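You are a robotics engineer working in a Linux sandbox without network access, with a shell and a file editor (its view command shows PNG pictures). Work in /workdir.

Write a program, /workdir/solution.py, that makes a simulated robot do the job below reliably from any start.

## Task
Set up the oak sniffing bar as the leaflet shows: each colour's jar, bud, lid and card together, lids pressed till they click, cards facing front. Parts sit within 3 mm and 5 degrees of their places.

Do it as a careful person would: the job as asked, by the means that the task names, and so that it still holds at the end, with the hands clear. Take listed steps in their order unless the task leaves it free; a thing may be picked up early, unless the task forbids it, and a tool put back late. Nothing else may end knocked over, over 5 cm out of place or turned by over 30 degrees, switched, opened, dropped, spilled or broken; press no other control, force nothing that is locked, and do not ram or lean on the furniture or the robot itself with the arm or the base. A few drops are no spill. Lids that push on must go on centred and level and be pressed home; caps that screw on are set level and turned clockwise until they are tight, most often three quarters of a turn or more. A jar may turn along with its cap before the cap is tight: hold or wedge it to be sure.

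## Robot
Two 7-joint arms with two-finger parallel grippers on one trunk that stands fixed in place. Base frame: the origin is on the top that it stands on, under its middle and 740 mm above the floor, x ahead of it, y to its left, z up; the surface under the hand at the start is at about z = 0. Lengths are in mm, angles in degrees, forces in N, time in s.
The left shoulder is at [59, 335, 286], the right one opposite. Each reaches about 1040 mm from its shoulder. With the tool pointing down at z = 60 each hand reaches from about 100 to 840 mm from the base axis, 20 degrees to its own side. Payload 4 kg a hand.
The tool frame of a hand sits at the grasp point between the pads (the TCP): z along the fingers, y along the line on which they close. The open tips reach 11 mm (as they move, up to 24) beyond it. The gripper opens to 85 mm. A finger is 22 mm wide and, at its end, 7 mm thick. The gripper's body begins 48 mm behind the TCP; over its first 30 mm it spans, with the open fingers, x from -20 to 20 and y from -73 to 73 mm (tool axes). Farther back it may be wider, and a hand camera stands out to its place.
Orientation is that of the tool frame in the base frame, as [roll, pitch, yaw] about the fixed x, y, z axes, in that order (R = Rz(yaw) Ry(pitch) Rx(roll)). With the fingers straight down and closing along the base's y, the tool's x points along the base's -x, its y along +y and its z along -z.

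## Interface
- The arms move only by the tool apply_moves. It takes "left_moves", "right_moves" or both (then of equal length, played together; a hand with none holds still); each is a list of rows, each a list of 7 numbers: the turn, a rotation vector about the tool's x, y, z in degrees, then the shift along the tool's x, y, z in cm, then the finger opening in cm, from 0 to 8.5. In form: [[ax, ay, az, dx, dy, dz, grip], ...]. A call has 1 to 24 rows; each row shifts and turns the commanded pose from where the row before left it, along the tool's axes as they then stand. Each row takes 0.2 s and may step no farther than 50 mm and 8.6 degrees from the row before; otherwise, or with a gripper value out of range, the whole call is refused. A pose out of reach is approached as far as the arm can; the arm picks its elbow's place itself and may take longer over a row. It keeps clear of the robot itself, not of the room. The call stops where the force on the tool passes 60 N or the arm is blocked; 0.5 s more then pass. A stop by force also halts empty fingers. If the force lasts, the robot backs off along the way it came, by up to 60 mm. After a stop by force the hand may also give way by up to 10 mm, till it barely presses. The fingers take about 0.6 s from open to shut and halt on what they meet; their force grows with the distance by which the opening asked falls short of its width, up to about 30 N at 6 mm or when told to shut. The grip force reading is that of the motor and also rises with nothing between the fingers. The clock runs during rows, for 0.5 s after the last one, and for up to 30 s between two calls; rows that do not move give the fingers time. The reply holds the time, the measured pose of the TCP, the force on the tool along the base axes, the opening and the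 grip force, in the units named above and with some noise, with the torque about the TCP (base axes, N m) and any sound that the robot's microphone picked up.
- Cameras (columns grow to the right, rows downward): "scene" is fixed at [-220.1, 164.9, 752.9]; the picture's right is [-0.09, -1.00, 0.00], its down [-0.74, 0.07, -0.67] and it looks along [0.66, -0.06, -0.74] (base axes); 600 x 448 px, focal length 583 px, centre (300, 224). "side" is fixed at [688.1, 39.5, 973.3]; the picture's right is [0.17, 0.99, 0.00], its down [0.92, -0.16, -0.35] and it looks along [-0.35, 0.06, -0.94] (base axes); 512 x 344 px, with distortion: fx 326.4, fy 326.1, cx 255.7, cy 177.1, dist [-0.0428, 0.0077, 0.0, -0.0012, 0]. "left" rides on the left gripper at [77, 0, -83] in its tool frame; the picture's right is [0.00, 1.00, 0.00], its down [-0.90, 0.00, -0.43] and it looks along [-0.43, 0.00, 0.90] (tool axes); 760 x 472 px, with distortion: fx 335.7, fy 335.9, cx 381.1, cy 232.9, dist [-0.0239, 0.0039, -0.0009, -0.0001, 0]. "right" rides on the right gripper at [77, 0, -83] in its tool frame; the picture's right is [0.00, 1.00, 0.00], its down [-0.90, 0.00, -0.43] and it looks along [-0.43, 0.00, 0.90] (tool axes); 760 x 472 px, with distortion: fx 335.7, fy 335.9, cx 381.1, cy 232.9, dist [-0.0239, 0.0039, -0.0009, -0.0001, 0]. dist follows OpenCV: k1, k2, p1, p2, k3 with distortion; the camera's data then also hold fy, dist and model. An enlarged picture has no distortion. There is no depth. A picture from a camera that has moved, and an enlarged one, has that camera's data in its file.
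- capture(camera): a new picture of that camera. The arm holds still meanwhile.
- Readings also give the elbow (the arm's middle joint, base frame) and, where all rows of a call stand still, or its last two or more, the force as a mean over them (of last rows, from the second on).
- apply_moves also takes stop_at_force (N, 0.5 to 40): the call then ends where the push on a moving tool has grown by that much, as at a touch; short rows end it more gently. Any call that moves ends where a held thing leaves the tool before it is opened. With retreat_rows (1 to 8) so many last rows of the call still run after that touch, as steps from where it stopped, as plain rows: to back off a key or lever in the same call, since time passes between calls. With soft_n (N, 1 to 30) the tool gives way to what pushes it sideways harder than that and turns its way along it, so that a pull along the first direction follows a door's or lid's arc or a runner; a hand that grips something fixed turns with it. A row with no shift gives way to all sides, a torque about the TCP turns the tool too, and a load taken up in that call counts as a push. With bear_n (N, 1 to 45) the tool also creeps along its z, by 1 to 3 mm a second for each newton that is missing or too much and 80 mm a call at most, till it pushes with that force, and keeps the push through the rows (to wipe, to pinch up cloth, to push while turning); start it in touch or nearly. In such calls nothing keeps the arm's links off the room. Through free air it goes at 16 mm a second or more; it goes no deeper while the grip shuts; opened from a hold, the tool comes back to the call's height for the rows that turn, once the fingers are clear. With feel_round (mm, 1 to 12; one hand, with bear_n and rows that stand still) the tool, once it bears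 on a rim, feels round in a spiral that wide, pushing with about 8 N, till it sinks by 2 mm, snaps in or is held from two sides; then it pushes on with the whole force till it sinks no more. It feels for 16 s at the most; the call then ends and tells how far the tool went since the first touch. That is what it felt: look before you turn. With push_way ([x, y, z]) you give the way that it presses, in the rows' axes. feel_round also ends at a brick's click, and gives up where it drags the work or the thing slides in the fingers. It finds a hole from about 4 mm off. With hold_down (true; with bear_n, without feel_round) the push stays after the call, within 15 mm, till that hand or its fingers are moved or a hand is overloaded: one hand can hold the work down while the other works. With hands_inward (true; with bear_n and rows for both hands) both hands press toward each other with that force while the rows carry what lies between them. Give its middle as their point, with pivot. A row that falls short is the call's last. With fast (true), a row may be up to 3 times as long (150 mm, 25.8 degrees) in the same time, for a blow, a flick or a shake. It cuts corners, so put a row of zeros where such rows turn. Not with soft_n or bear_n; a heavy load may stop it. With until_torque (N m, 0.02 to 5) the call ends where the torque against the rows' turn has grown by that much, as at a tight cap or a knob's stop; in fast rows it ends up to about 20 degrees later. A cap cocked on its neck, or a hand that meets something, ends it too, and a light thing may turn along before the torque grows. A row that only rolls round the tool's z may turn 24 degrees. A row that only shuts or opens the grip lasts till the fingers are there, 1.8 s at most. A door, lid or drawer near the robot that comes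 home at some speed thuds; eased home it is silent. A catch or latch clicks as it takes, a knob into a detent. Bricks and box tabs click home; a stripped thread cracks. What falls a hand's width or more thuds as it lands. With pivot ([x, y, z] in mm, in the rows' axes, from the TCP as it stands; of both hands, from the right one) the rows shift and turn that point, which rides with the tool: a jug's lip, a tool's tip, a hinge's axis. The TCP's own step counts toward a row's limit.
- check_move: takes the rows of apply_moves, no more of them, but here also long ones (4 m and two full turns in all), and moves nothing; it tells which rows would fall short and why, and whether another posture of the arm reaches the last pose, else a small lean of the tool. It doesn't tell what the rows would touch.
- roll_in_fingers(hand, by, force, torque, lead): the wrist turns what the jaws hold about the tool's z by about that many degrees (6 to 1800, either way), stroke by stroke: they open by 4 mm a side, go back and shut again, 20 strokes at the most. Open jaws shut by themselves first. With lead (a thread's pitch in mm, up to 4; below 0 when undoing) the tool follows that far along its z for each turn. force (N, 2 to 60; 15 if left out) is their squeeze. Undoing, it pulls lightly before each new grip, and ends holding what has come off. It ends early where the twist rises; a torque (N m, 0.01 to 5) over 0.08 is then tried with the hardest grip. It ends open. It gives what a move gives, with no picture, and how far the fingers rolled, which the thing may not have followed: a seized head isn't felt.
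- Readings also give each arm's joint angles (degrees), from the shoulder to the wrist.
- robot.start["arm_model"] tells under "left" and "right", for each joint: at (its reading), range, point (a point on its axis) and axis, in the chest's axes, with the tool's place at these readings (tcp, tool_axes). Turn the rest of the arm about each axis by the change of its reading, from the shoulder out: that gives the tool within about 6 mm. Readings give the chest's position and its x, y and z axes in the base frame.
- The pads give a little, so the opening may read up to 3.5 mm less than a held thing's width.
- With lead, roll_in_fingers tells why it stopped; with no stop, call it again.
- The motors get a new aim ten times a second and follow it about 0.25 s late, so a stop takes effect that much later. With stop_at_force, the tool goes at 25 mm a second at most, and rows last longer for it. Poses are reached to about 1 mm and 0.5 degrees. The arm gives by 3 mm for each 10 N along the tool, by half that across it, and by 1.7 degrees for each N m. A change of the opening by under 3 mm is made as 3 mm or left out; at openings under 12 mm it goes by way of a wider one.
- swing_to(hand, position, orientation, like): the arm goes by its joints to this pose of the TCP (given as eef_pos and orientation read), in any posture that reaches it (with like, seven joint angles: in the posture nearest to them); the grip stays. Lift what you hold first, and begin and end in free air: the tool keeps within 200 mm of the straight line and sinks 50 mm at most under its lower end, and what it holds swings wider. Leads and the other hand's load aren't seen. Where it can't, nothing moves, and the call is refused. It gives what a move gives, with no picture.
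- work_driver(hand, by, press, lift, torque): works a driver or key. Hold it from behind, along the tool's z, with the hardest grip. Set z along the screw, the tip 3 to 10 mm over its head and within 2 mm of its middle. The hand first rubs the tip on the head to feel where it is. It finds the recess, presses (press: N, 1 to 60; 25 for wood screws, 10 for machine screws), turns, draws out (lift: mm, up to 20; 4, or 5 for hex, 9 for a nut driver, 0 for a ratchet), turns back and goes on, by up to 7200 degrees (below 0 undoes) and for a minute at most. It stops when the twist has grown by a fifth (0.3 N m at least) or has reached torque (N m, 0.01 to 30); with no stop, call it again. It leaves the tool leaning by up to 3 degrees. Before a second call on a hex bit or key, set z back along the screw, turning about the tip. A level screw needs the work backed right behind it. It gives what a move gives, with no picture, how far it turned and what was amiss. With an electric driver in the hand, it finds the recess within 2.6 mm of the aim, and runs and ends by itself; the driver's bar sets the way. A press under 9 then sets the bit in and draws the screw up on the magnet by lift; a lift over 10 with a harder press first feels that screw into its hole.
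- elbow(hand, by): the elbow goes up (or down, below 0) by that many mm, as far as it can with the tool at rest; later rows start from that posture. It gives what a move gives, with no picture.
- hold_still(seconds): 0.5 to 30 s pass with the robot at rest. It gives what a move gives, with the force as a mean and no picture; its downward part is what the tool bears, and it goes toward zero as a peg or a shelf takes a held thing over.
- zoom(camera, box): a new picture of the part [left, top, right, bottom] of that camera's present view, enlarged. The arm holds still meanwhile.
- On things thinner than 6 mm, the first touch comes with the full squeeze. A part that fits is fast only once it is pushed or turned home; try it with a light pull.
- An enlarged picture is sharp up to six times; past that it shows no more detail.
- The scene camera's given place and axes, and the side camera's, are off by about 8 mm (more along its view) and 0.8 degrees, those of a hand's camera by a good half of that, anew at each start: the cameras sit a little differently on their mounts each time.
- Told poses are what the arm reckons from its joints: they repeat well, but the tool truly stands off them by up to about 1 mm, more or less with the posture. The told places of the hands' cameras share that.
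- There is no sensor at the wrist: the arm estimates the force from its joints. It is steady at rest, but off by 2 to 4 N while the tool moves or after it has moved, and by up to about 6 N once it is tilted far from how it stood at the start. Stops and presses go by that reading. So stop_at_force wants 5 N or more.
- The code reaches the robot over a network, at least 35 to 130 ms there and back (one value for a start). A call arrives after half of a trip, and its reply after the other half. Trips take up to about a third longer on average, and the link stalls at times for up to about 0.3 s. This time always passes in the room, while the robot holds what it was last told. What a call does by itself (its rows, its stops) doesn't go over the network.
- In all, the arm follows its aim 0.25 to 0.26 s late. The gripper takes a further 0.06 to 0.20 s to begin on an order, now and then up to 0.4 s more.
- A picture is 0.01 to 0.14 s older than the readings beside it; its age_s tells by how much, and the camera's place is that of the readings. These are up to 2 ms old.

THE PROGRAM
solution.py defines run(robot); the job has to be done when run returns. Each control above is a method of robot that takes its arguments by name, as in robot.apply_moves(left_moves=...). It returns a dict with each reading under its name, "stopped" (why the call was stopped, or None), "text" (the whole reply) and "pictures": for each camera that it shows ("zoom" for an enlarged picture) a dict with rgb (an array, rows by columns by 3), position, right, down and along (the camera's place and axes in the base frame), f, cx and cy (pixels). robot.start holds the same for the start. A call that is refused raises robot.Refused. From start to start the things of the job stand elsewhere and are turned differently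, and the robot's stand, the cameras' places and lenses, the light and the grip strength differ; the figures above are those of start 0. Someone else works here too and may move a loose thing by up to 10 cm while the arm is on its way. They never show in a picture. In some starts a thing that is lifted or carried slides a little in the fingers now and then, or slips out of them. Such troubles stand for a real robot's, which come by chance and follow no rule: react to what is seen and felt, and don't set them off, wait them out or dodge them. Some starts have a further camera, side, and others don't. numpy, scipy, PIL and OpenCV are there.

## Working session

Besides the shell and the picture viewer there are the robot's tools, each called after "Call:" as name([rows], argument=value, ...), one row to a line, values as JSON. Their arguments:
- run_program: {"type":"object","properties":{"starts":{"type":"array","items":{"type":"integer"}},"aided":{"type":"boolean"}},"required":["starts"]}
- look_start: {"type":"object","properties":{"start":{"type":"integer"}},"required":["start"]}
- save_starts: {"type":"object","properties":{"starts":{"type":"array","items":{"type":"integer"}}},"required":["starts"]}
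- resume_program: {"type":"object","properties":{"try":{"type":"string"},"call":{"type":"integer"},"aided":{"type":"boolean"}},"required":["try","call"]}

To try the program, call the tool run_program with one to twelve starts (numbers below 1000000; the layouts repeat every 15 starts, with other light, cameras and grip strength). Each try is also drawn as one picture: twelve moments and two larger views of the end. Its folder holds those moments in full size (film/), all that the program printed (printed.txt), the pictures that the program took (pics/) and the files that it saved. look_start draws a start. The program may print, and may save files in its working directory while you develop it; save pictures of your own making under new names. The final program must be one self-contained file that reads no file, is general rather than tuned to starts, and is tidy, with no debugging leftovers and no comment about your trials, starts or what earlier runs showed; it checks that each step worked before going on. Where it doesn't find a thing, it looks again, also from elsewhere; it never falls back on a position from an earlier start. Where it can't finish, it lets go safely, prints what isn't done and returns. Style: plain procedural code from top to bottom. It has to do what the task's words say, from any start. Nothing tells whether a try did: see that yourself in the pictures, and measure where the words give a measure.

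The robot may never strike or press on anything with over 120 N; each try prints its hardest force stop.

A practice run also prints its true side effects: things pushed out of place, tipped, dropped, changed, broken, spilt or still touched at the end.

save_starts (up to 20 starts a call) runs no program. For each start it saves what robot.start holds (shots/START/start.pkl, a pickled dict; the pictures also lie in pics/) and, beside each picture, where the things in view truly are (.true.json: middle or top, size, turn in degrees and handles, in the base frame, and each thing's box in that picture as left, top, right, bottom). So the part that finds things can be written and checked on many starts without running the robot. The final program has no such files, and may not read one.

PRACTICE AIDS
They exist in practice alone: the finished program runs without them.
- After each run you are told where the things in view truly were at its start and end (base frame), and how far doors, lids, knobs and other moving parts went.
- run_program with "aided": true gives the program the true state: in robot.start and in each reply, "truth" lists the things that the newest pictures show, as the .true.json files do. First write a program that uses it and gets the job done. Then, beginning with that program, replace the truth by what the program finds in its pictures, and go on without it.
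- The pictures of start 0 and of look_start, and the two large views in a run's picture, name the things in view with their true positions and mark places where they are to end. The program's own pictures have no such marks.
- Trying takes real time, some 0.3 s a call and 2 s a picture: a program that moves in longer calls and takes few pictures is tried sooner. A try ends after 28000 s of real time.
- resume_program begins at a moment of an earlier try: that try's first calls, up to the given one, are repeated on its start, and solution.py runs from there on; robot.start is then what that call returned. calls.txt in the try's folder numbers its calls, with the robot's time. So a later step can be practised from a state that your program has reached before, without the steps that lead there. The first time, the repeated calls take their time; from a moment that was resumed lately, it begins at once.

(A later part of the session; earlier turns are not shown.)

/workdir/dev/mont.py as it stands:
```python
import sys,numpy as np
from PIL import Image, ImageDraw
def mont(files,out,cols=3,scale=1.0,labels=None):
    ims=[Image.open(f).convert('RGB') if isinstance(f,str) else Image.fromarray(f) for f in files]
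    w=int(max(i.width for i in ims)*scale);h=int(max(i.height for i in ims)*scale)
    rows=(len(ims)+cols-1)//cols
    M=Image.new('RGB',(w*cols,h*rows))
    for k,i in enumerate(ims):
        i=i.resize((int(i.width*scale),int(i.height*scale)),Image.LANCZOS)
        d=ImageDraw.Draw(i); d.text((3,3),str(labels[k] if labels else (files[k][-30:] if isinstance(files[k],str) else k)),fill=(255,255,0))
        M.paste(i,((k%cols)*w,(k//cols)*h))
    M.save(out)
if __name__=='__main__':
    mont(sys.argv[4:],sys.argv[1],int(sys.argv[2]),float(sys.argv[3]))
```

View /workdir/dev/m1.png

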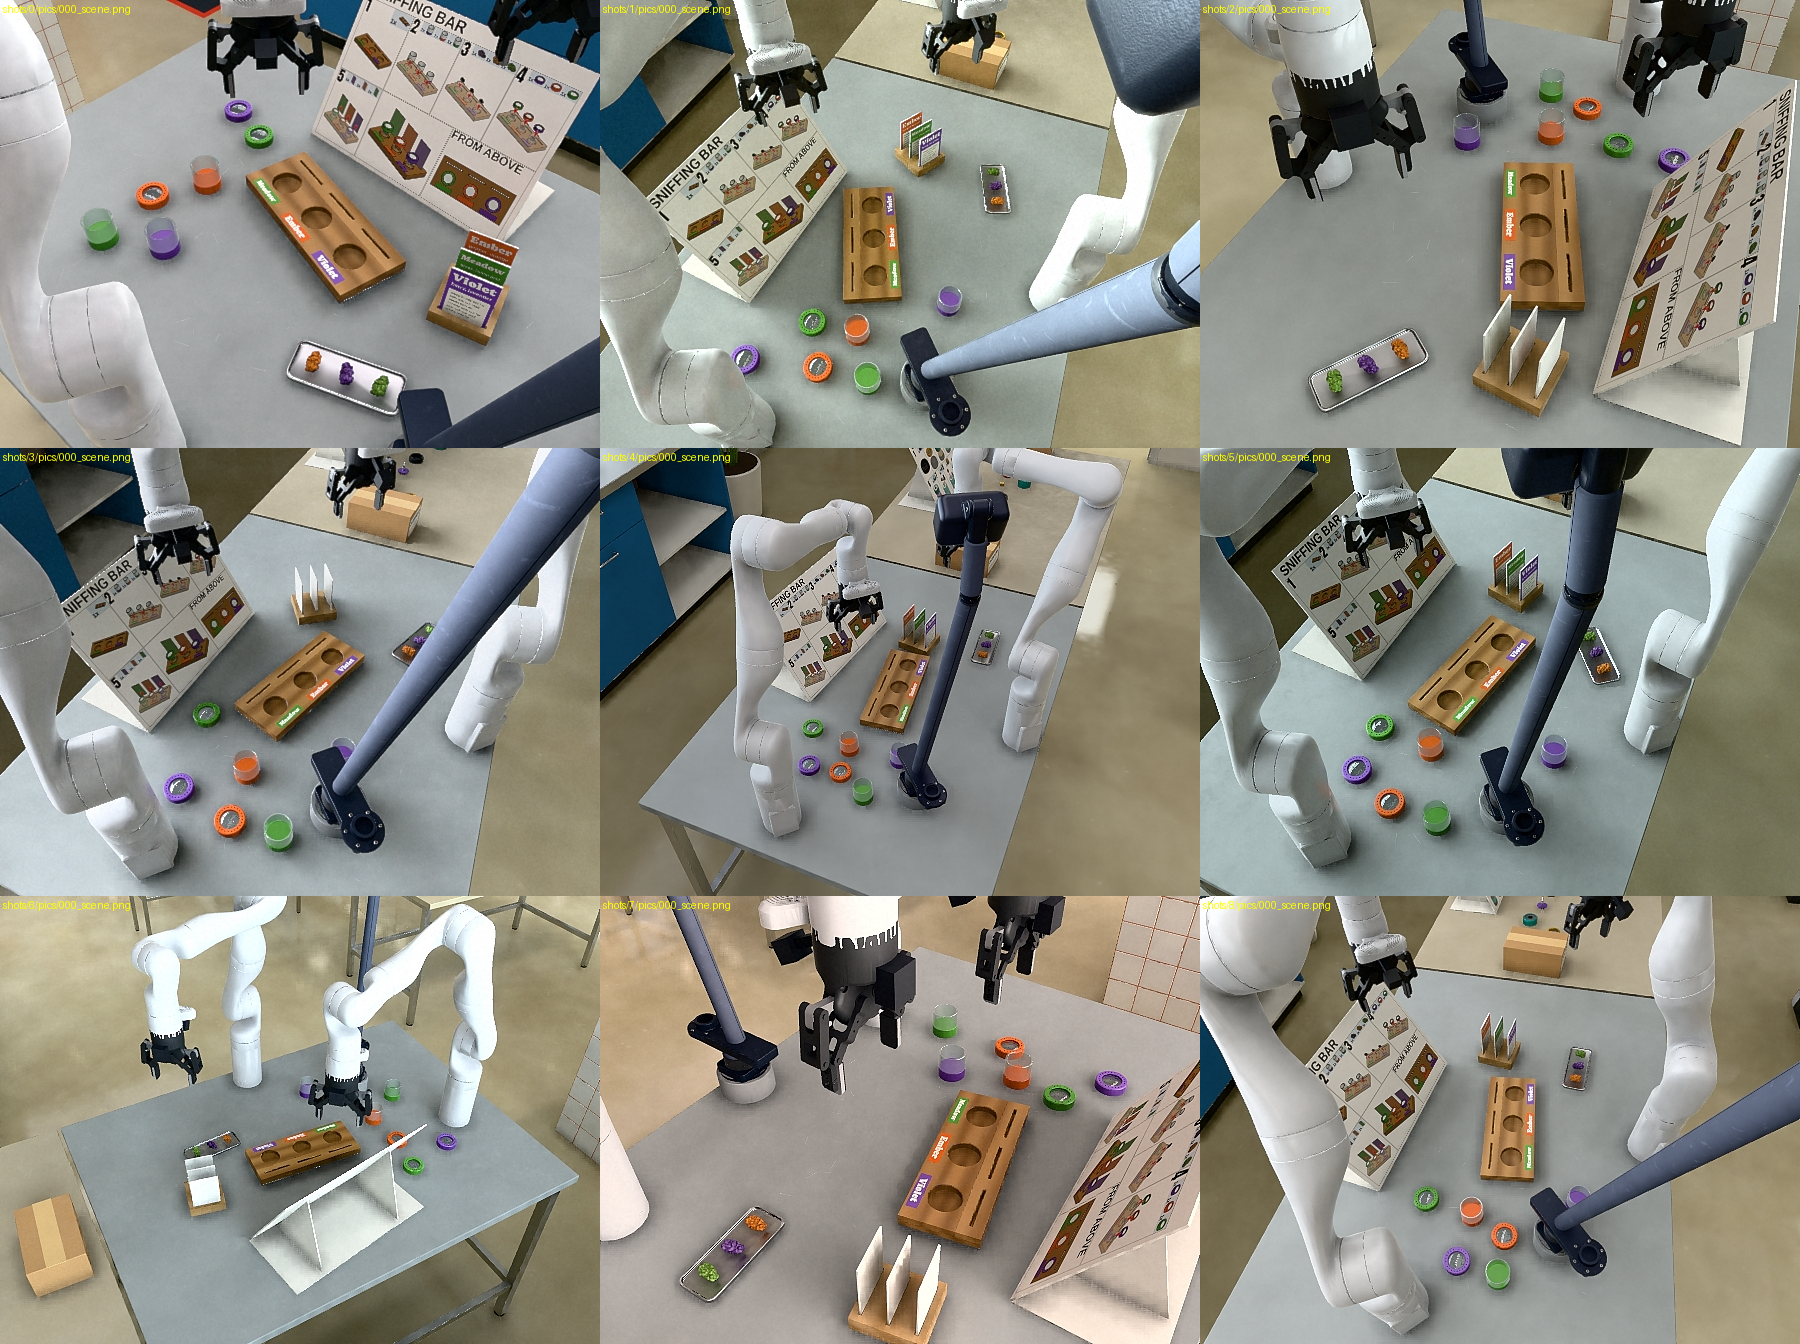

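View /workdir/dev/m2.png

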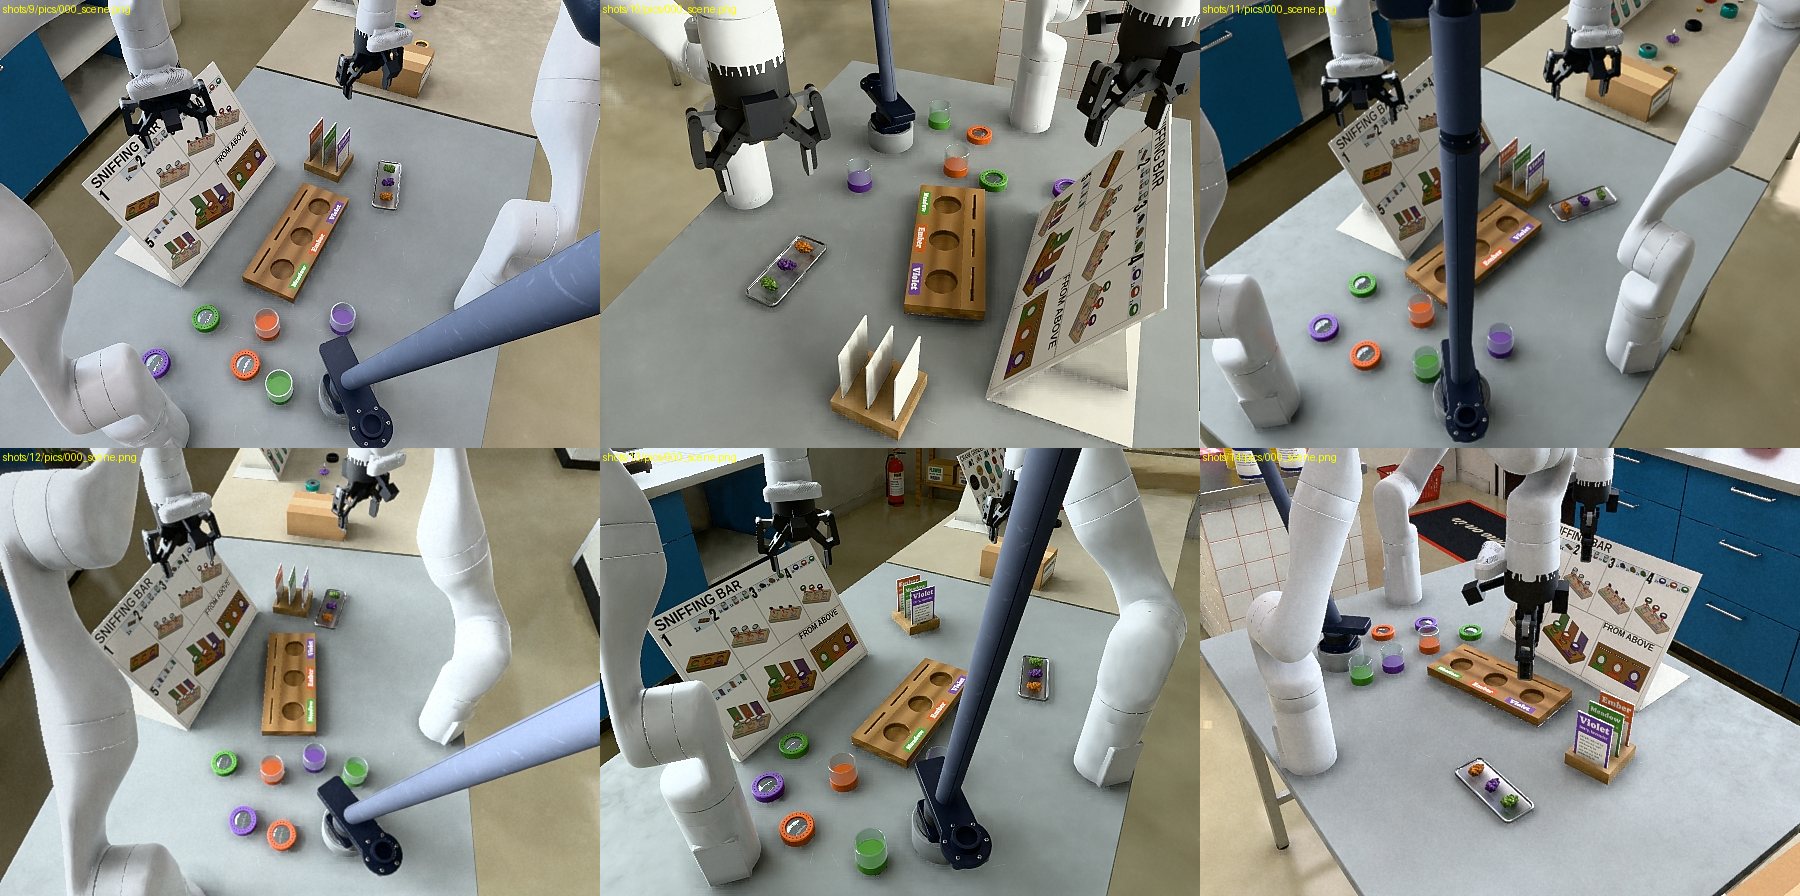

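```bash
cd /workdir; python3 dev/mont.py dev/m1.png 4 0.9 shots/{0,1,2,3,4,5,6,7,8,9,10,11,12,13,14}/pics/000_side.png; python3 dev/mont.py dev/m2.png 3 0.8 shots/{1,2,3,4,5,6}/pics/000_{left,right}.png
```

```text
(no output)
```

View /workdir/dev/m1.png

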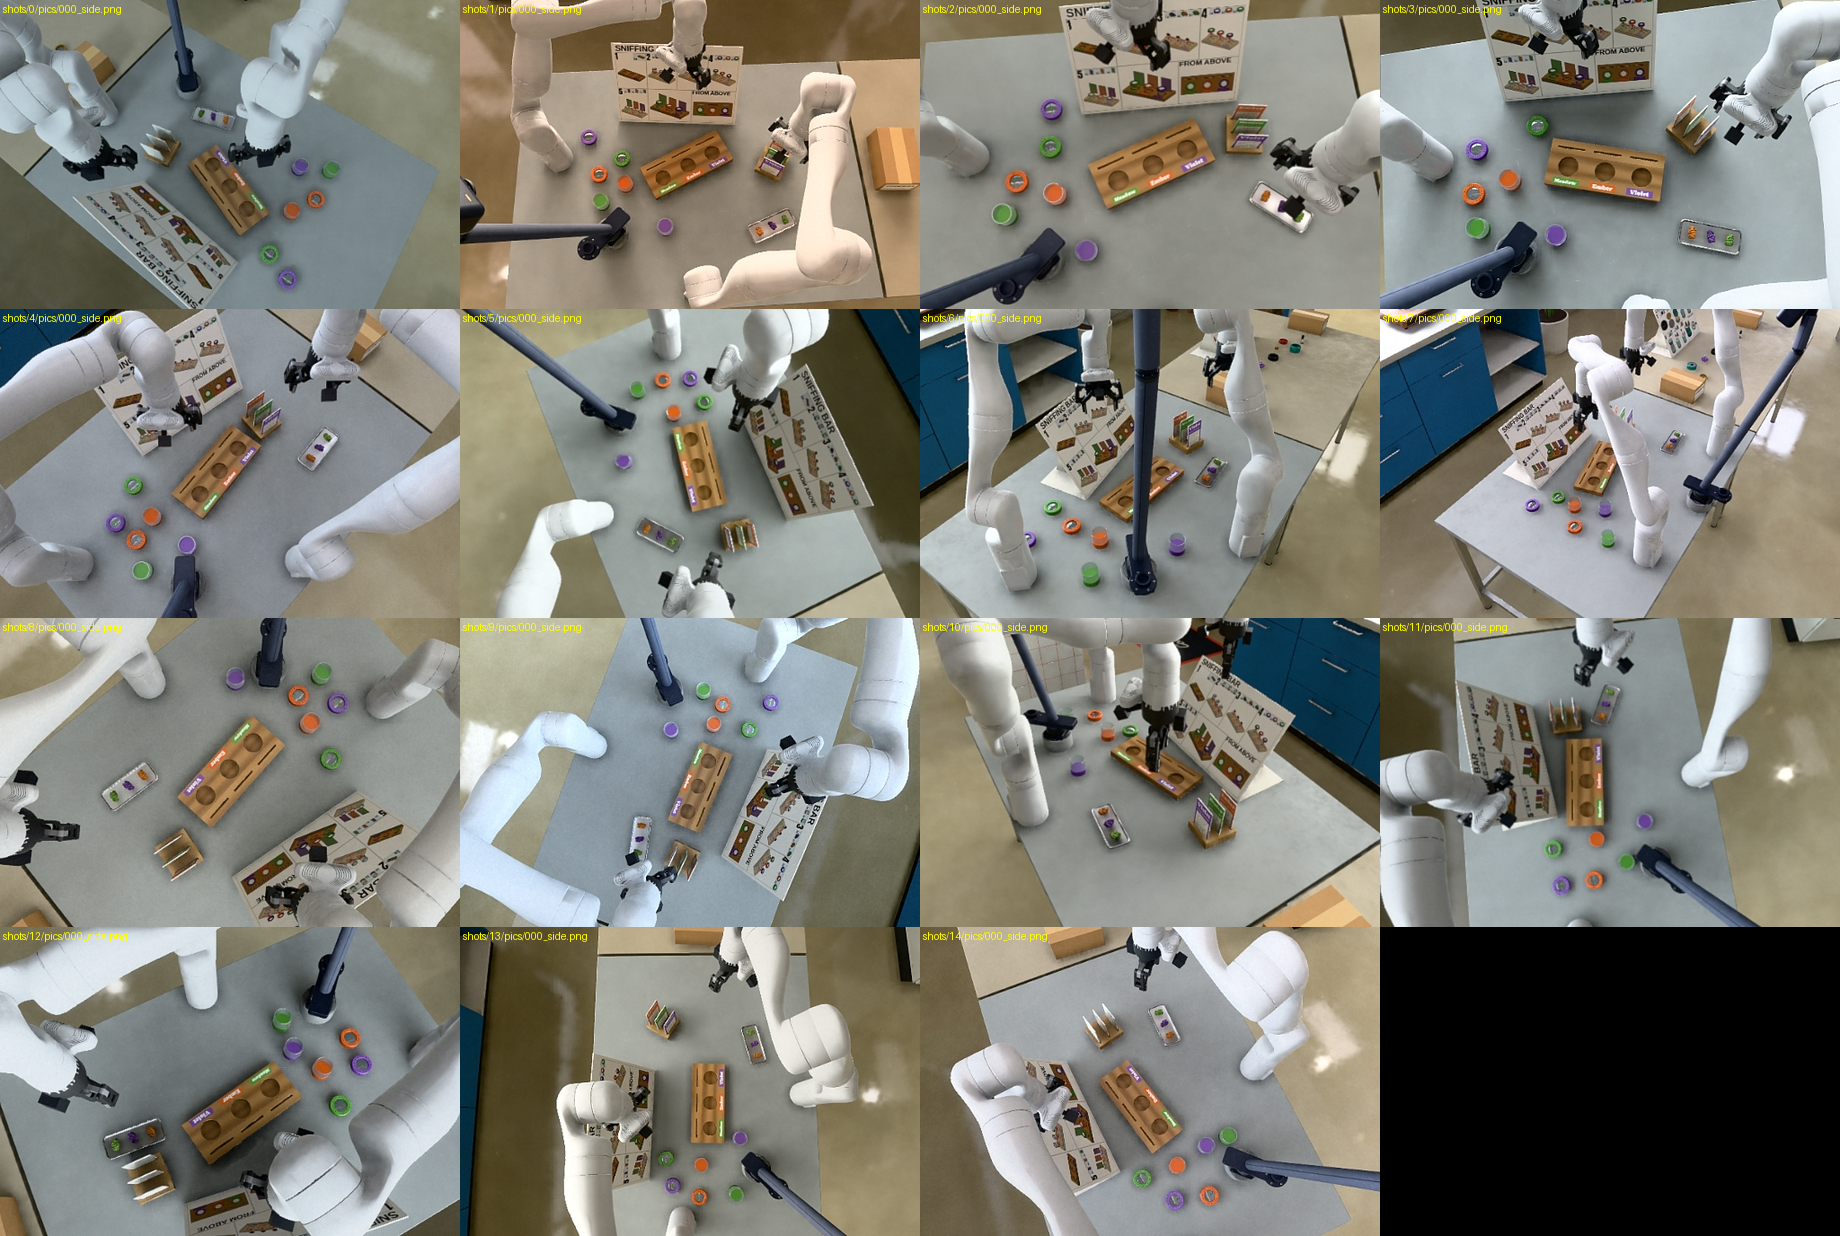

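View /workdir/dev/m2.png

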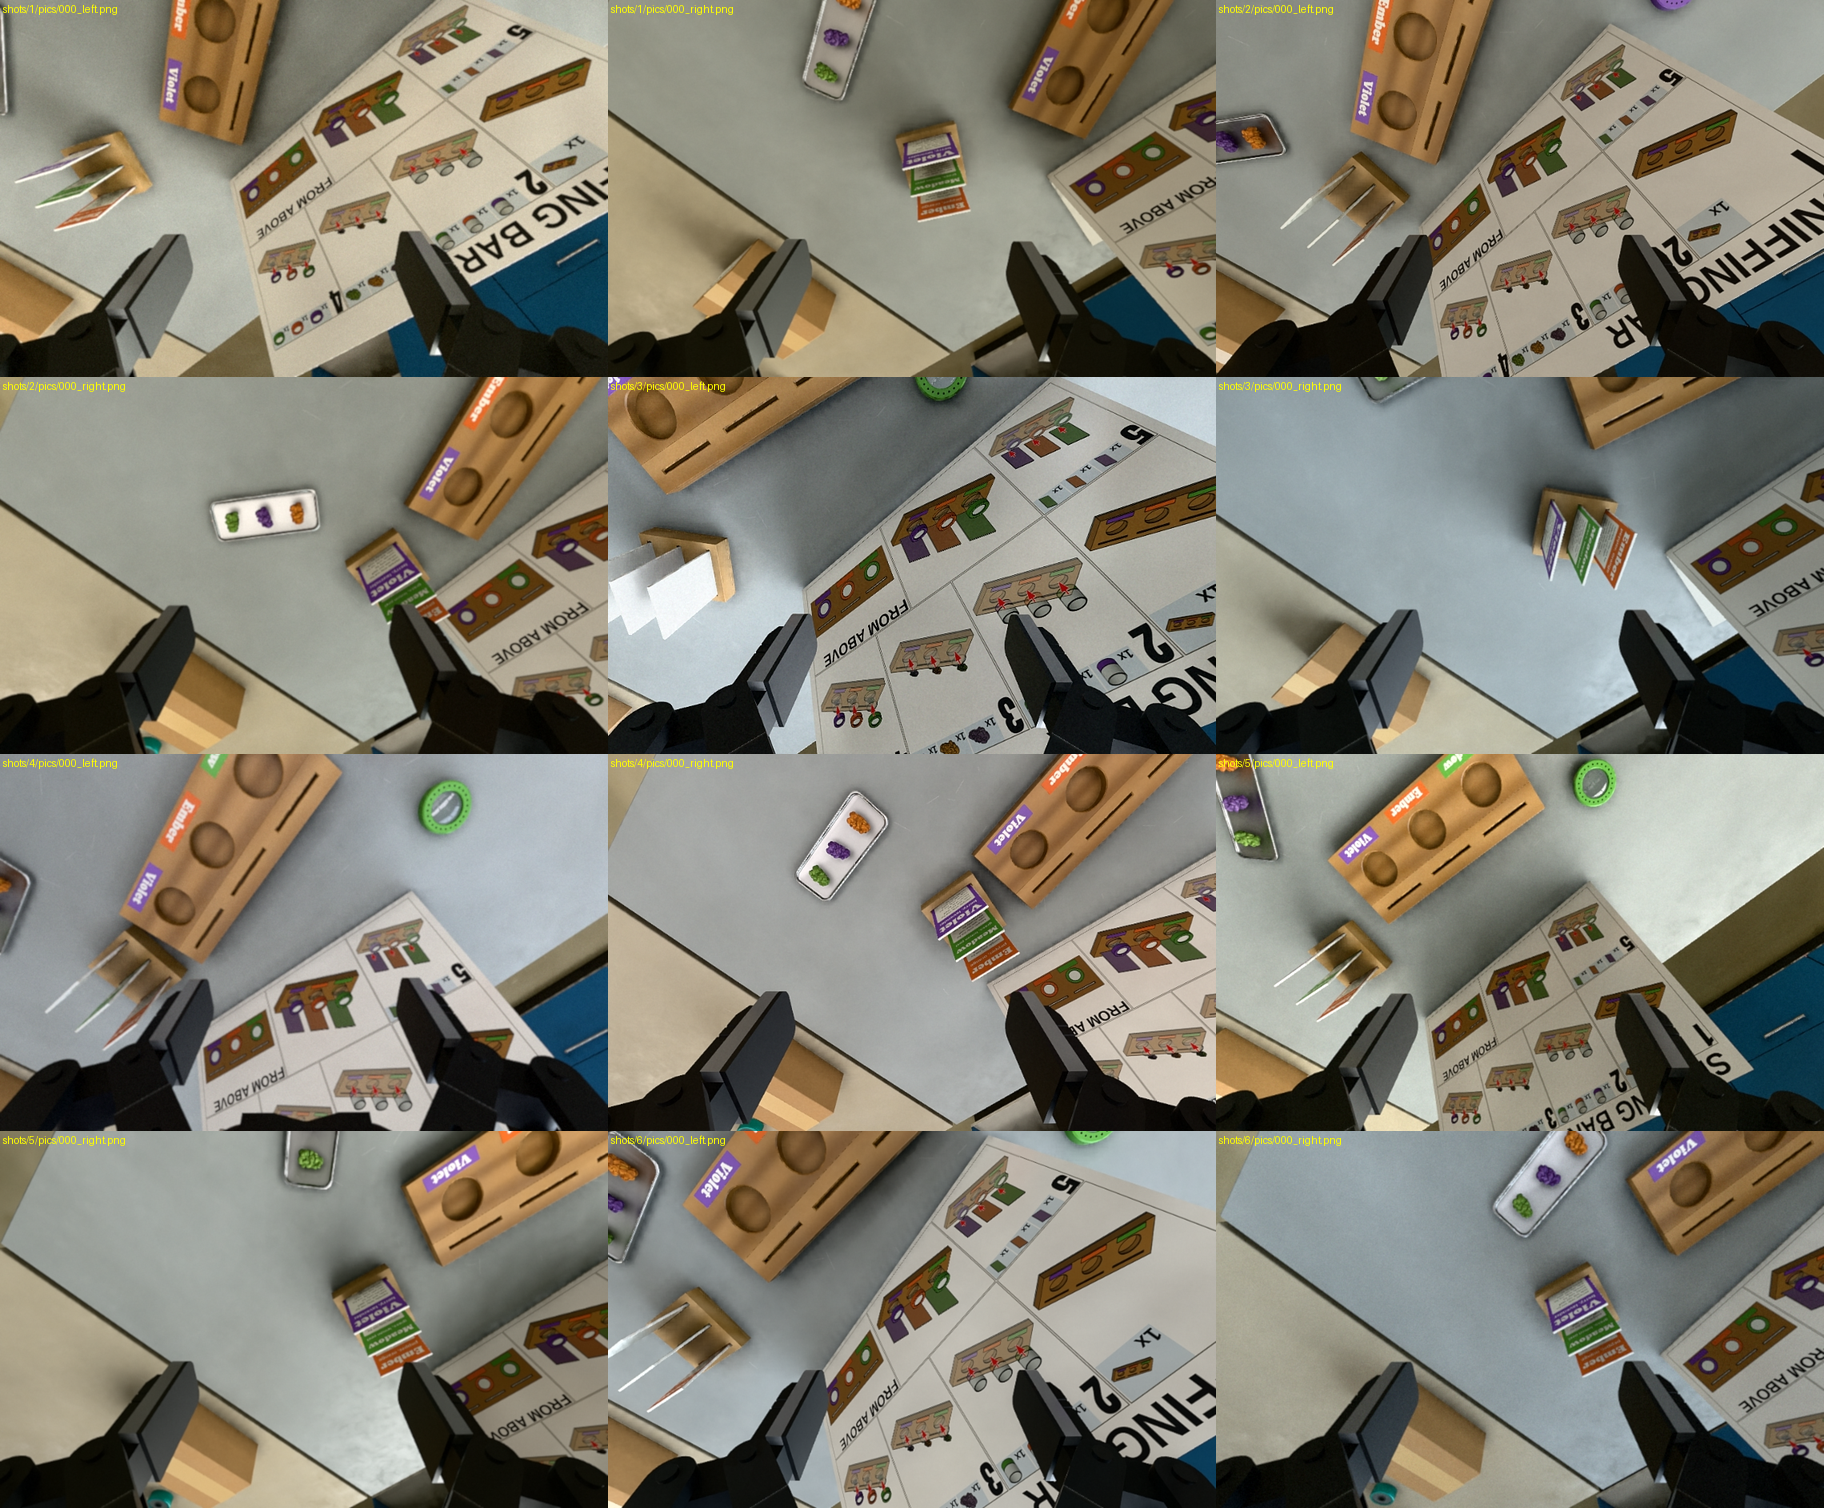

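```bash
cd /workdir; cat > solution.py <<'E'
import numpy as np, pickle
def run(robot):
    print(dir(robot))
    for box in ([300,0,600,224],[320,40,470,150],[450,40,600,150],[310,90,460,200],[430,130,580,240]):
        r=robot.zoom(camera='scene',box=box)
        print({k:(v if k!='rgb' else v.shape) for k,v in r['pictures']['zoom'].items()})
    for box in ([160,80,560,400],[520,0,720,280],[150,0,420,290],[520,80,710,200],[500,180,620,260]):
        r=robot.zoom(camera='right' if box[0] in (160,520) and box[1]!=80 or box[0]==160 else 'left',box=box)
        print({k:(v if k!='rgb' else v.shape) for k,v in r['pictures']['zoom'].items()})
    print(r['text'])
    r=robot.apply_moves(left_moves=[[0,0,0,0,0,-1,8.5]])
    print(r)
    r=robot.check_move(left_moves=[[0,0,0,30,0,0,8.5],[0,0,0,20,-10,10,8.5]])
    print(r)
    print(robot.start.get('truth'))
E
```

```text
(no output)
```

Call:
run_program(starts=[0], aided=true)

```text
start 0: the program ran to its end; ended at 2 s after 12 calls; force stops 0; side effects: none; picture: runs/002_start0/film.png
truly, at the start (base frame, mm): oak jar bar middle [427.0, 78.0, 14.0], turned -153.0 degrees; green sniffing jar middle [426.0, 439.0, 26.0], turned -171.0 degrees; green bud middle [125.0, 28.0, 14.0], turned -36.0 degrees; green name card middle [247.0, -126.0, 63.0], turned -124.0 degrees; orange sniffing jar middle [540.0, 270.0, 26.0], turned -126.0 degrees; orange bud middle [167.0, 114.0, 14.0], turned -22.0 degrees; orange name card middle [279.0, -147.0, 63.0], turned -124.0 degrees; purple sniffing jar middle [398.0, 336.0, 26.0], turned -161.0 degrees; purple bud middle [146.0, 71.0, 14.0], turned -8.0 degrees; purple name card middle [216.0, -105.0, 63.0], turned -124.0 degrees; green lens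 lid middle [660.0, 173.0, 8.0], turned -133.0 degrees; orange lens lid middle [514.0, 365.0, 8.0], turned -129.0 degrees; purple lens lid middle [743.0, 212.0, 8.0], turned -165.0 degrees; leaflet middle [572.0, -139.0, 133.0], turned -139.0 degrees; card holder middle [246.0, -125.0, 13.0], turned -124.0 degrees; sample tray middle [146.0, 71.0, 4.0], turned -116.0 degrees
truly, at the end (base frame, mm): oak jar bar middle [427.0, 78.0, 14.0], turned -153.0 degrees; green sniffing jar middle [426.0, 439.0, 26.0], turned -171.0 degrees; green bud middle [125.0, 28.0, 14.0], turned -36.0 degrees; green name card middle [247.0, -126.0, 63.0], turned -124.0 degrees; orange sniffing jar middle [540.0, 270.0, 26.0], turned -126.0 degrees; orange bud middle [167.0, 114.0, 14.0], turned -22.0 degrees; orange name card middle [279.0, -147.0, 63.0], turned -124.0 degrees; purple sniffing jar middle [398.0, 336.0, 26.0], turned -161.0 degrees; purple bud middle [146.0, 71.0, 14.0], turned -8.0 degrees; purple name card middle [216.0, -105.0, 63.0], turned -124.0 degrees; green lens lid middle [660.0, 173.0, 8.0], turned -133.0 degrees; orange lens lid middle [514.0, 365.0, 8.0], turned -129.0 degrees; purple lens lid middle [743.0, 212.0, 8.0], turned -165.0 degrees; leaflet middle [572.0, -139.0, 133.0], turned -139.0 degrees; card holder middle [246.0, -125.0, 13.0], turned -124.0 degrees; sample tray middle [146.0, 71.0, 4.0], turned -116.0 degrees
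25.0, 13.0], 'size': [92.0, 100.0, 26.0], 'yaw': -124.0, 'tilt': 0, 'foot_top_z': [0.0, 26.0]}, {'name': 'sample tray', 'centre': [146.0, 71.0, 4.0], 'size': [160.0, 64.0, 8.0], 'yaw': -116.0, 'tilt': 0, 'foot_top_z': [0.0, 8.0]}], 'pictures': {}}
[{'name': 'oak jar bar', 'centre': [427.0, 78.0, 14.0], 'size': [300.0, 124.0, 27.0], 'yaw': -153.0, 'tilt': 0, 'foot_top_z': [0.0, 27.0]}, {'name': 'green sniffing jar', 'centre': [426.0, 439.0, 26.0], 'size': [50.0, 50.0, 52.0], 'yaw': -171.0, 'tilt': 0, 'foot_top_z': [0.0, 52.0]}, {'name': 'green bud', 'centre': [125.0, 28.0, 14.0], 'size': [34.0, 22.0, 19.0], 'yaw': -36.0, 'tilt': 0, 'foot_top_z': [4.0, 23.0]}, {'name': 'green name card', 'centre': [247.0, -126.0, 63.0], 'size': [70.0, 3.0, 115.0], 'yaw': -124.0, 'tilt': 1, 'foot_top_z': [5.0, 120.0]}, {'name': 'orange sniffing jar', 'centre': [540.0, 270.0, 26.0], 'size': [50.0, 50.0, 52.0], 'yaw': -126.0, 'tilt': 0, 'foot_top_z': [0.0, 52.0]}, {'name': 'orange bud', 'centre': [167.0, 114.0, 14.0], 'size': [34.0, 22.0, 19.0], 'yaw': -22.0, 'tilt': 0, 'foot_top_z': [4.0, 23.0]}, {'name': 'orange name card', 'centre': [279.0, -147.0, 63.0], 'size': [70.0, 3.0, 115.0], 'yaw': -124.0, 'tilt': 1, 'foot_top_z': [5.0, 120.0]}, {'name': 'purple sniffing jar', 'centre': [398.0, 336.0, 26.0], 'size': [50.0, 50.0, 52.0], 'yaw': -161.0, 'tilt': 0, 'foot_top_z': [0.0, 52.0]}, {'name': 'purple bud', 'centre': [146.0, 71.0, 14.0], 'size': [34.0, 22.0, 19.0], 'yaw': -8.0, 'tilt': 0, 'foot_top_z': [4.0, 23.0]}, {'name': 'purple name card', 'centre': [216.0, -105.0, 63.0], 'size': [70.0, 3.0, 115.0], 'yaw': -124.0, 'tilt': 1, 'foot_top_z': [5.0, 120.0]}, {'name': 'green lens lid', 'centre': [660.0, 173.0, 8.0], 'size': [56.0, 56.0, 16.0], 'yaw': -133.0, 'tilt': 0, 'foot_top_z': [0.0, 16.0]},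 {'name': 'orange lens lid', 'centre': [514.0, 365.0, 8.0], 'size': [56.0, 56.0, 16.0], 'yaw': -129.0, 'tilt': 0, 'foot_top_z': [0.0, 16.0]}, {'name': 'purple lens lid', 'centre': [743.0, 212.0, 8.0], 'size': [56.0, 56.0, 16.0], 'yaw': -165.0, 'tilt': 0, 'foot_top_z': [0.0, 16.0]}, {'name': 'leaflet', 'centre': [572.0, -139.0, 133.0], 'size': [420.0, 193.0, 265.0], 'yaw': -139.0, 'tilt': 0, 'foot_top_z': [0.0, 265.0]}, {'name': 'card holder', 'centre': [246.0, -125.0, 13.0], 'size': [92.0, 100.0, 26.0], 'yaw': -124.0, 'tilt': 0, 'foot_top_z': [0.0, 26.0]}, {'name': 'sample tray', 'centre': [146.0, 71.0, 4.0], 'size': [160.0, 64.0, 8.0], 'yaw': -116.0, 'tilt': 0, 'foot_top_z': [0.0, 8.0]}]
```

```bash
cd /workdir; ls -R runs/002_start0 | head -70; cut -c1-1500 runs/002_start0/printed.txt; cat runs/002_start0/calls.txt
```

```text
runs/002_start0:
calls.txt
film
film.png
pics
printed.txt
solution.py

runs/002_start0/film:
00_0s.png
01_0s.png
02_0s.png
03_0s.png
04_0s.png
05_0s.png
06_2s.png
07_2s.png
08_2s.png
09_2s.png
10_2s.png
11_2s.png

runs/002_start0/pics:
000_left.json
000_left.png
000_right.json
000_right.png
000_scene.json
000_scene.png
000_side.json
000_side.png
001_zoom.json
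001_zoom.png
002_zoom.json
002_zoom.png
003_zoom.json
003_zoom.png
004_zoom.json
004_zoom.png
005_zoom.json
005_zoom.png
006_zoom.json
006_zoom.png
007_zoom.json
007_zoom.png
008_zoom.json
008_zoom.png
009_zoom.json
009_zoom.png
010_zoom.json
010_zoom.png
['Refused', '__class__', '__copy__', '__deepcopy__', '__delattr__', '__dict__', '__dir__', '__doc__', '__eq__', '__firstlineno__', '__format__', '__ge__', '__getattr__', '__getattribute__', '__getstate__', '__gt__', '__hash__', '__init__', '__init_subclass__', '__le__', '__lt__', '__module__', '__ne__', '__new__', '__reduce__', '__reduce_ex__', '__repr__', '__setattr__', '__sizeof__', '__static_attributes__', '__str__', '__subclasshook__', '__weakref__', '_answer', '_n', 'start']
{'position': array([-220.1,  164.9,  752.9]), 'right': array([-0.0877, -0.9961,  0.    ]), 'down': array([-0.7418,  0.0653, -0.6675]), 'along': array([ 0.6649, -0.0585, -0.7446]), 'f': 1166.0, 'cx': 0.0, 'cy': 448.0, 'age_s': 0.11, 'rgb': (448, 600, 3)}
{'position': array([-220.1,  164.9,  752.9]), 'right': array([-0.0877, -0.9961,  0.    ]), 'down': array([-0.7418,  0.0653, -0.6675]), 'along': array([ 0.6649, -0.0585, -0.7446]), 'f': 2332.1, 'cx': -80.0, 'cy': 740.0, 'age_s': 0.059, 'rgb': (448, 600, 3)}
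{'position': array([-220.1,  164.9,  752.9]), 'right': array([-0.0877, -0.9961,  0.    ]), 'down': array([-0.7418,  0.0653, -0.6675]), 'along': array([ 0.6649, -0.0585, -0.7446]), 'f': 2332.1, 'cx': -600.0, 'cy': 740.0, 'age_s': 0.103, 'rgb': (448, 600, 3)}
{'position': array([-220.1,  164.9,  752.9]), 'right': array([-0.0877, -0.9961,  0.    ]), 'down': array([-0.7418,  0.0653, -0.6675]), 'along': array([ 0.6649, -0.0585, -0.7446]), 'f': 2332.1, 'cx': -40.0, 'cy': 540.0, 'age_s': 0.089, 'rgb': (448, 600, 3)}
{'position': array([-220.1,  164.9,  752.9]), 'right': array([-0.0877, -0.9961,  0.    ]), 'down': array([-0.7418,  0.0653, -0.6675]), 'along': array([ 0.6649, -0.0585, -0.7446]), 'f': 2332.1, 'cx': -520.0, 'cy': 380.0, 'age_s': 0.085, 'rgb': (448, 600, 3)}
{'position': array([ 339.1, -195.5,  409. ]), 'right': array([-9.e-04,  1.e+00,  6.e-04]), 'down': array([9.027e-01, 5.000e-04, 4.303e-01]), 'along': array([ 4.303e-01,  9.000e-04, -9.027e-01]), 'f': 488.9, 'cx': 411.4, 'cy': 225.1, 'age_s': 0.036, 'rgb': (473, 760, 3)}
{'position': array([ 339.2, -195.6,  409. ]), 'right': array([-8.e-04,  1.e+00,  6.e-04]), 'down': array([9.027e-01, 4.000e-04, 4.303e-01]), 'along': array([ 4.303e-01,  9.000e-04, -9.027e-01]), 'f': 552.4, 'cx': 101.8, 'cy': 392.8, 'age_s': 0.032, 'rgb': (473, 760, 3)}
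{'position': array([356.8, 156.6, 366.1]), 'right': array([-1.3e-03,  1.0e+00, -3.0e-04]), 'down': array([0.9026, 0.0013, 0.4303]), 'along': array([ 4.303e-01,  2.000e-04, -9.026e-01]), 'f': 538.4, 'cx': 537.1, 'cy': 379.7, 'age_s': 0.031, 'rgb': (473, 760, 3)}
{'position': array([356.8, 156.6, 366.1]), 'right': array([-1.3e-03,  1.0e+00, -3.0e-04]), 'down': array([0.9026, 0.0013, 0.4304]), 'along': array([ 4.304e-01,  3.000e-04, -9.026e-01]), 'f': 1289.8, 'cx': -534.7, 'cy': 599.0, 'age_s': 0.051, 'rgb': (473, 760, 3)}
{'position': array([356.8, 156.6, 366.1]), 'right': array([-1.3e-03,  1.0e+00, -3.0e-04]), 'down': array([0.9026, 0.0013, 0.4303]), 'along': array([ 4.303e-01,  2.000e-04, -9.026e-01]), 'f': 1960.8, 'cx': -674.3, 'cy': 311.6, 'age_s': 0.037, 'rgb': (473, 760, 3)}
5.84 times; it has an f, cx and cy of its own
{'stopped': None, 'text': "clock: 2.0\nleft_eef_pos: [432.7, 156.9, 293.6]\nleft_orientation: [180.0, 0.1, -180.0]\nleft_ft_force: [-0.4, -0.8, 0.3]\nleft_moment: [0.06, -0.08, -0.18]\nleft_finger_gap: 85.1\nleft_finger_force: 0.0\nleft_joint angles: [-12.6, 23.2, -54.0, 90.2, 19.2, 76.4, 136.3]\nleft_elbow: [215.0, 373.1, 675.0]\nright_eef_pos: [415.7, -196.2, 325.2]\nright_orientation: [-180.0, 0.0, -180.0]\nright_ft_force: [0.1, 0.4, 0.0]\nright_moment: [-0.07, 0.01, 0.01]\nright_finger_gap: 85.1\nright_finger_force: 0.0\nright_joint angles: [-12.2, 13.8, -41.4, 91.1, 9.2, 78.7, 149.8]\nright_elbow: [153.0, -356.9, 695.2]\nleft joints allow a turn about the tool's z of: [80.0, -330.0]\nchest position: [0.0, -0.0, 285.8]\nchest axes: [[1.0, 0.0, 0.0], [0.0, 1.0, 0.0], [0.0, 0.0, 1.0]]", 'clock': 2.0, 'left_eef_pos': [432.7, 156.9, 293.6], 'left_orientation': [180.0, 0.1, -180.0], 'left_ft_force': [-0.4, -0.8, 0.3], 'left_moment': [0.06, -0.08, -0.18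], 'left_finger_gap': 85.1, 'left_finger_force': 0.0, 'left_joint angles': [-12.6, 23.2, -54.0, 90.2, 19.2, 76.4, 136.3], 'left_elbow': [215.0, 373.1, 675.0], 'right_eef_pos': [415.7, -196.2, 325.2], 'right_orientation': [-180.0, 0.0, -180.0], 'right_ft_force': [0.1, 0.4, 0.0], 'right_moment': [-0.07, 0.01, 0.01], 'right_finger_gap': 85.1, 'right_finger_force': 0.0, 'right_joint angles': [-12.2, 13.8, -41.4, 91.1, 9.2, 78.7, 149.8], 'right_elbow': [153.0, -356.9, 695.2], "left joints allow a turn about the tool's z of": [80.0, -3
{'stopped': None, 'text': "left hand would fall short: row 2 (row 2: the arm would meet the robot's body; short by 69.0 mm and 0.0 degrees; no clear posture reaches the last pose from here; it does with the tool turned by [0.0, -15.0, 0.0] degrees about the base axes)", 'left hand would fall short': "row 2 (row 2: the arm would meet the robot's body; short by 69.0 mm and 0.0 degrees; no clear posture reaches the last pose from here; it does with the tool turned by [0.0, -15.0, 0.0] degrees about the base axes)", 'truth': [{'name': 'oak jar bar', 'centre': [427.0, 78.0, 14.0], 'size': [300.0, 124.0, 27.0], 'yaw': -153.0, 'tilt': 0, 'foot_top_z': [0.0, 27.0]}, {'name': 'green sniffing jar', 'centre': [426.0, 439.0, 26.0], 'size': [50.0, 50.0, 52.0], 'yaw': -171.0, 'tilt': 0, 'foot_top_z': [0.0, 52.0]}, {'name': 'green bud', 'centre': [125.0, 28.0, 14.0], 'size': [34.0, 22.0, 19.0], 'yaw': -36.0, 'tilt': 0, 'foot_top_z': [4.0, 23.0]}, {'name': 'green name card', 'centre': [247.0, -126.0, 63.0], 'size': [70.0, 3.0, 115.0], 'yaw': -124.0, 'tilt': 1, 'foot_top_z': [5.0, 120.0]}, {'name': 'orange sniffing jar', 'centre': [540.0, 270.0, 26.0], 'size': [50.0, 50.0, 52.0], 'yaw': -126.0, 'tilt': 0, 'foot_top_z': [0.0, 52.0]}, {'name': 'orange bud', 'centre':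 [167.0, 114.0, 14.0], 'size': [34.0, 22.0, 19.0], 'yaw': -22.0, 'tilt': 0, 'foot_top_z': [4.0, 23.0]}, {'name': 'orange name card', 'centre': [279.0, -147.0, 63.0], 'size': [70.0, 3.0, 115.0], 'yaw': -124.0, 'tilt': 1, 'foot_top_z'
[{'name': 'oak jar bar', 'centre': [427.0, 78.0, 14.0], 'size': [300.0, 124.0, 27.0], 'yaw': -153.0, 'tilt': 0, 'foot_top_z': [0.0, 27.0]}, {'name': 'green sniffing jar', 'centre': [426.0, 439.0, 26.0], 'size': [50.0, 50.0, 52.0], 'yaw': -171.0, 'tilt': 0, 'foot_top_z': [0.0, 52.0]}, {'name': 'green bud', 'centre': [125.0, 28.0, 14.0], 'size': [34.0, 22.0, 19.0], 'yaw': -36.0, 'tilt': 0, 'foot_top_z': [4.0, 23.0]}, {'name': 'green name card', 'centre': [247.0, -126.0, 63.0], 'size': [70.0, 3.0, 115.0], 'yaw': -124.0, 'tilt': 1, 'foot_top_z': [5.0, 120.0]}, {'name': 'orange sniffing jar', 'centre': [540.0, 270.0, 26.0], 'size': [50.0, 50.0, 52.0], 'yaw': -126.0, 'tilt': 0, 'foot_top_z': [0.0, 52.0]}, {'name': 'orange bud', 'centre': [167.0, 114.0, 14.0], 'size': [34.0, 22.0, 19.0], 'yaw': -22.0, 'tilt': 0, 'foot_top_z': [4.0, 23.0]}, {'name': 'orange name card', 'centre': [279.0, -147.0, 63.0], 'size': [70.0, 3.0, 115.0], 'yaw': -124.0, 'tilt': 1, 'foot_top_z': [5.0, 120.0]}, {'name': 'purple sniffing jar', 'centre': [398.0, 336.0, 26.0], 'size': [50.0, 50.0, 52.0], 'yaw': -161.0, 'tilt': 0, 'foot_top_z': [0.0, 52.0]}, {'name': 'purple bud', 'centre': [146.0, 71.0, 14.0], 'size': [34.0, 22.0, 19.0], 'yaw': -8.0, 'tilt': 0, 'foot_top_z': [4.0, 23.0]}, {'name': 'purple name card', 'centre': [216.0, -105.0, 63.0], 'size': [70.0, 3.0, 115.0], 'yaw': -124.0, 'tilt': 1, 'foot_top_z': [5.0, 120.0]}, {'name': 'green lens lid', 'centre': [660.0, 173.0, 8.0], 'size': [56.0, 56.0, 16.0],
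1 0.1 s zoom
2 0.2 s zoom
3 0.3 s zoom
4 0.5 s zoom
5 0.6 s zoom
6 0.7 s zoom
7 0.9 s zoom
8 1.0 s zoom
9 1.1 s zoom
10 1.2 s zoom
11 2.0 s apply_moves
12 2.1 s check_move
```

```bash
cd /workdir; python3 dev/mont.py dev/m1.png 2 1 runs/002_start0/pics/00{2,3,4,5}_zoom.png;  python3 dev/mont.py dev/m2.png 2 1 runs/002_start0/pics/0{07,08,09,10}_zoom.png
```

```text
(no output)
```

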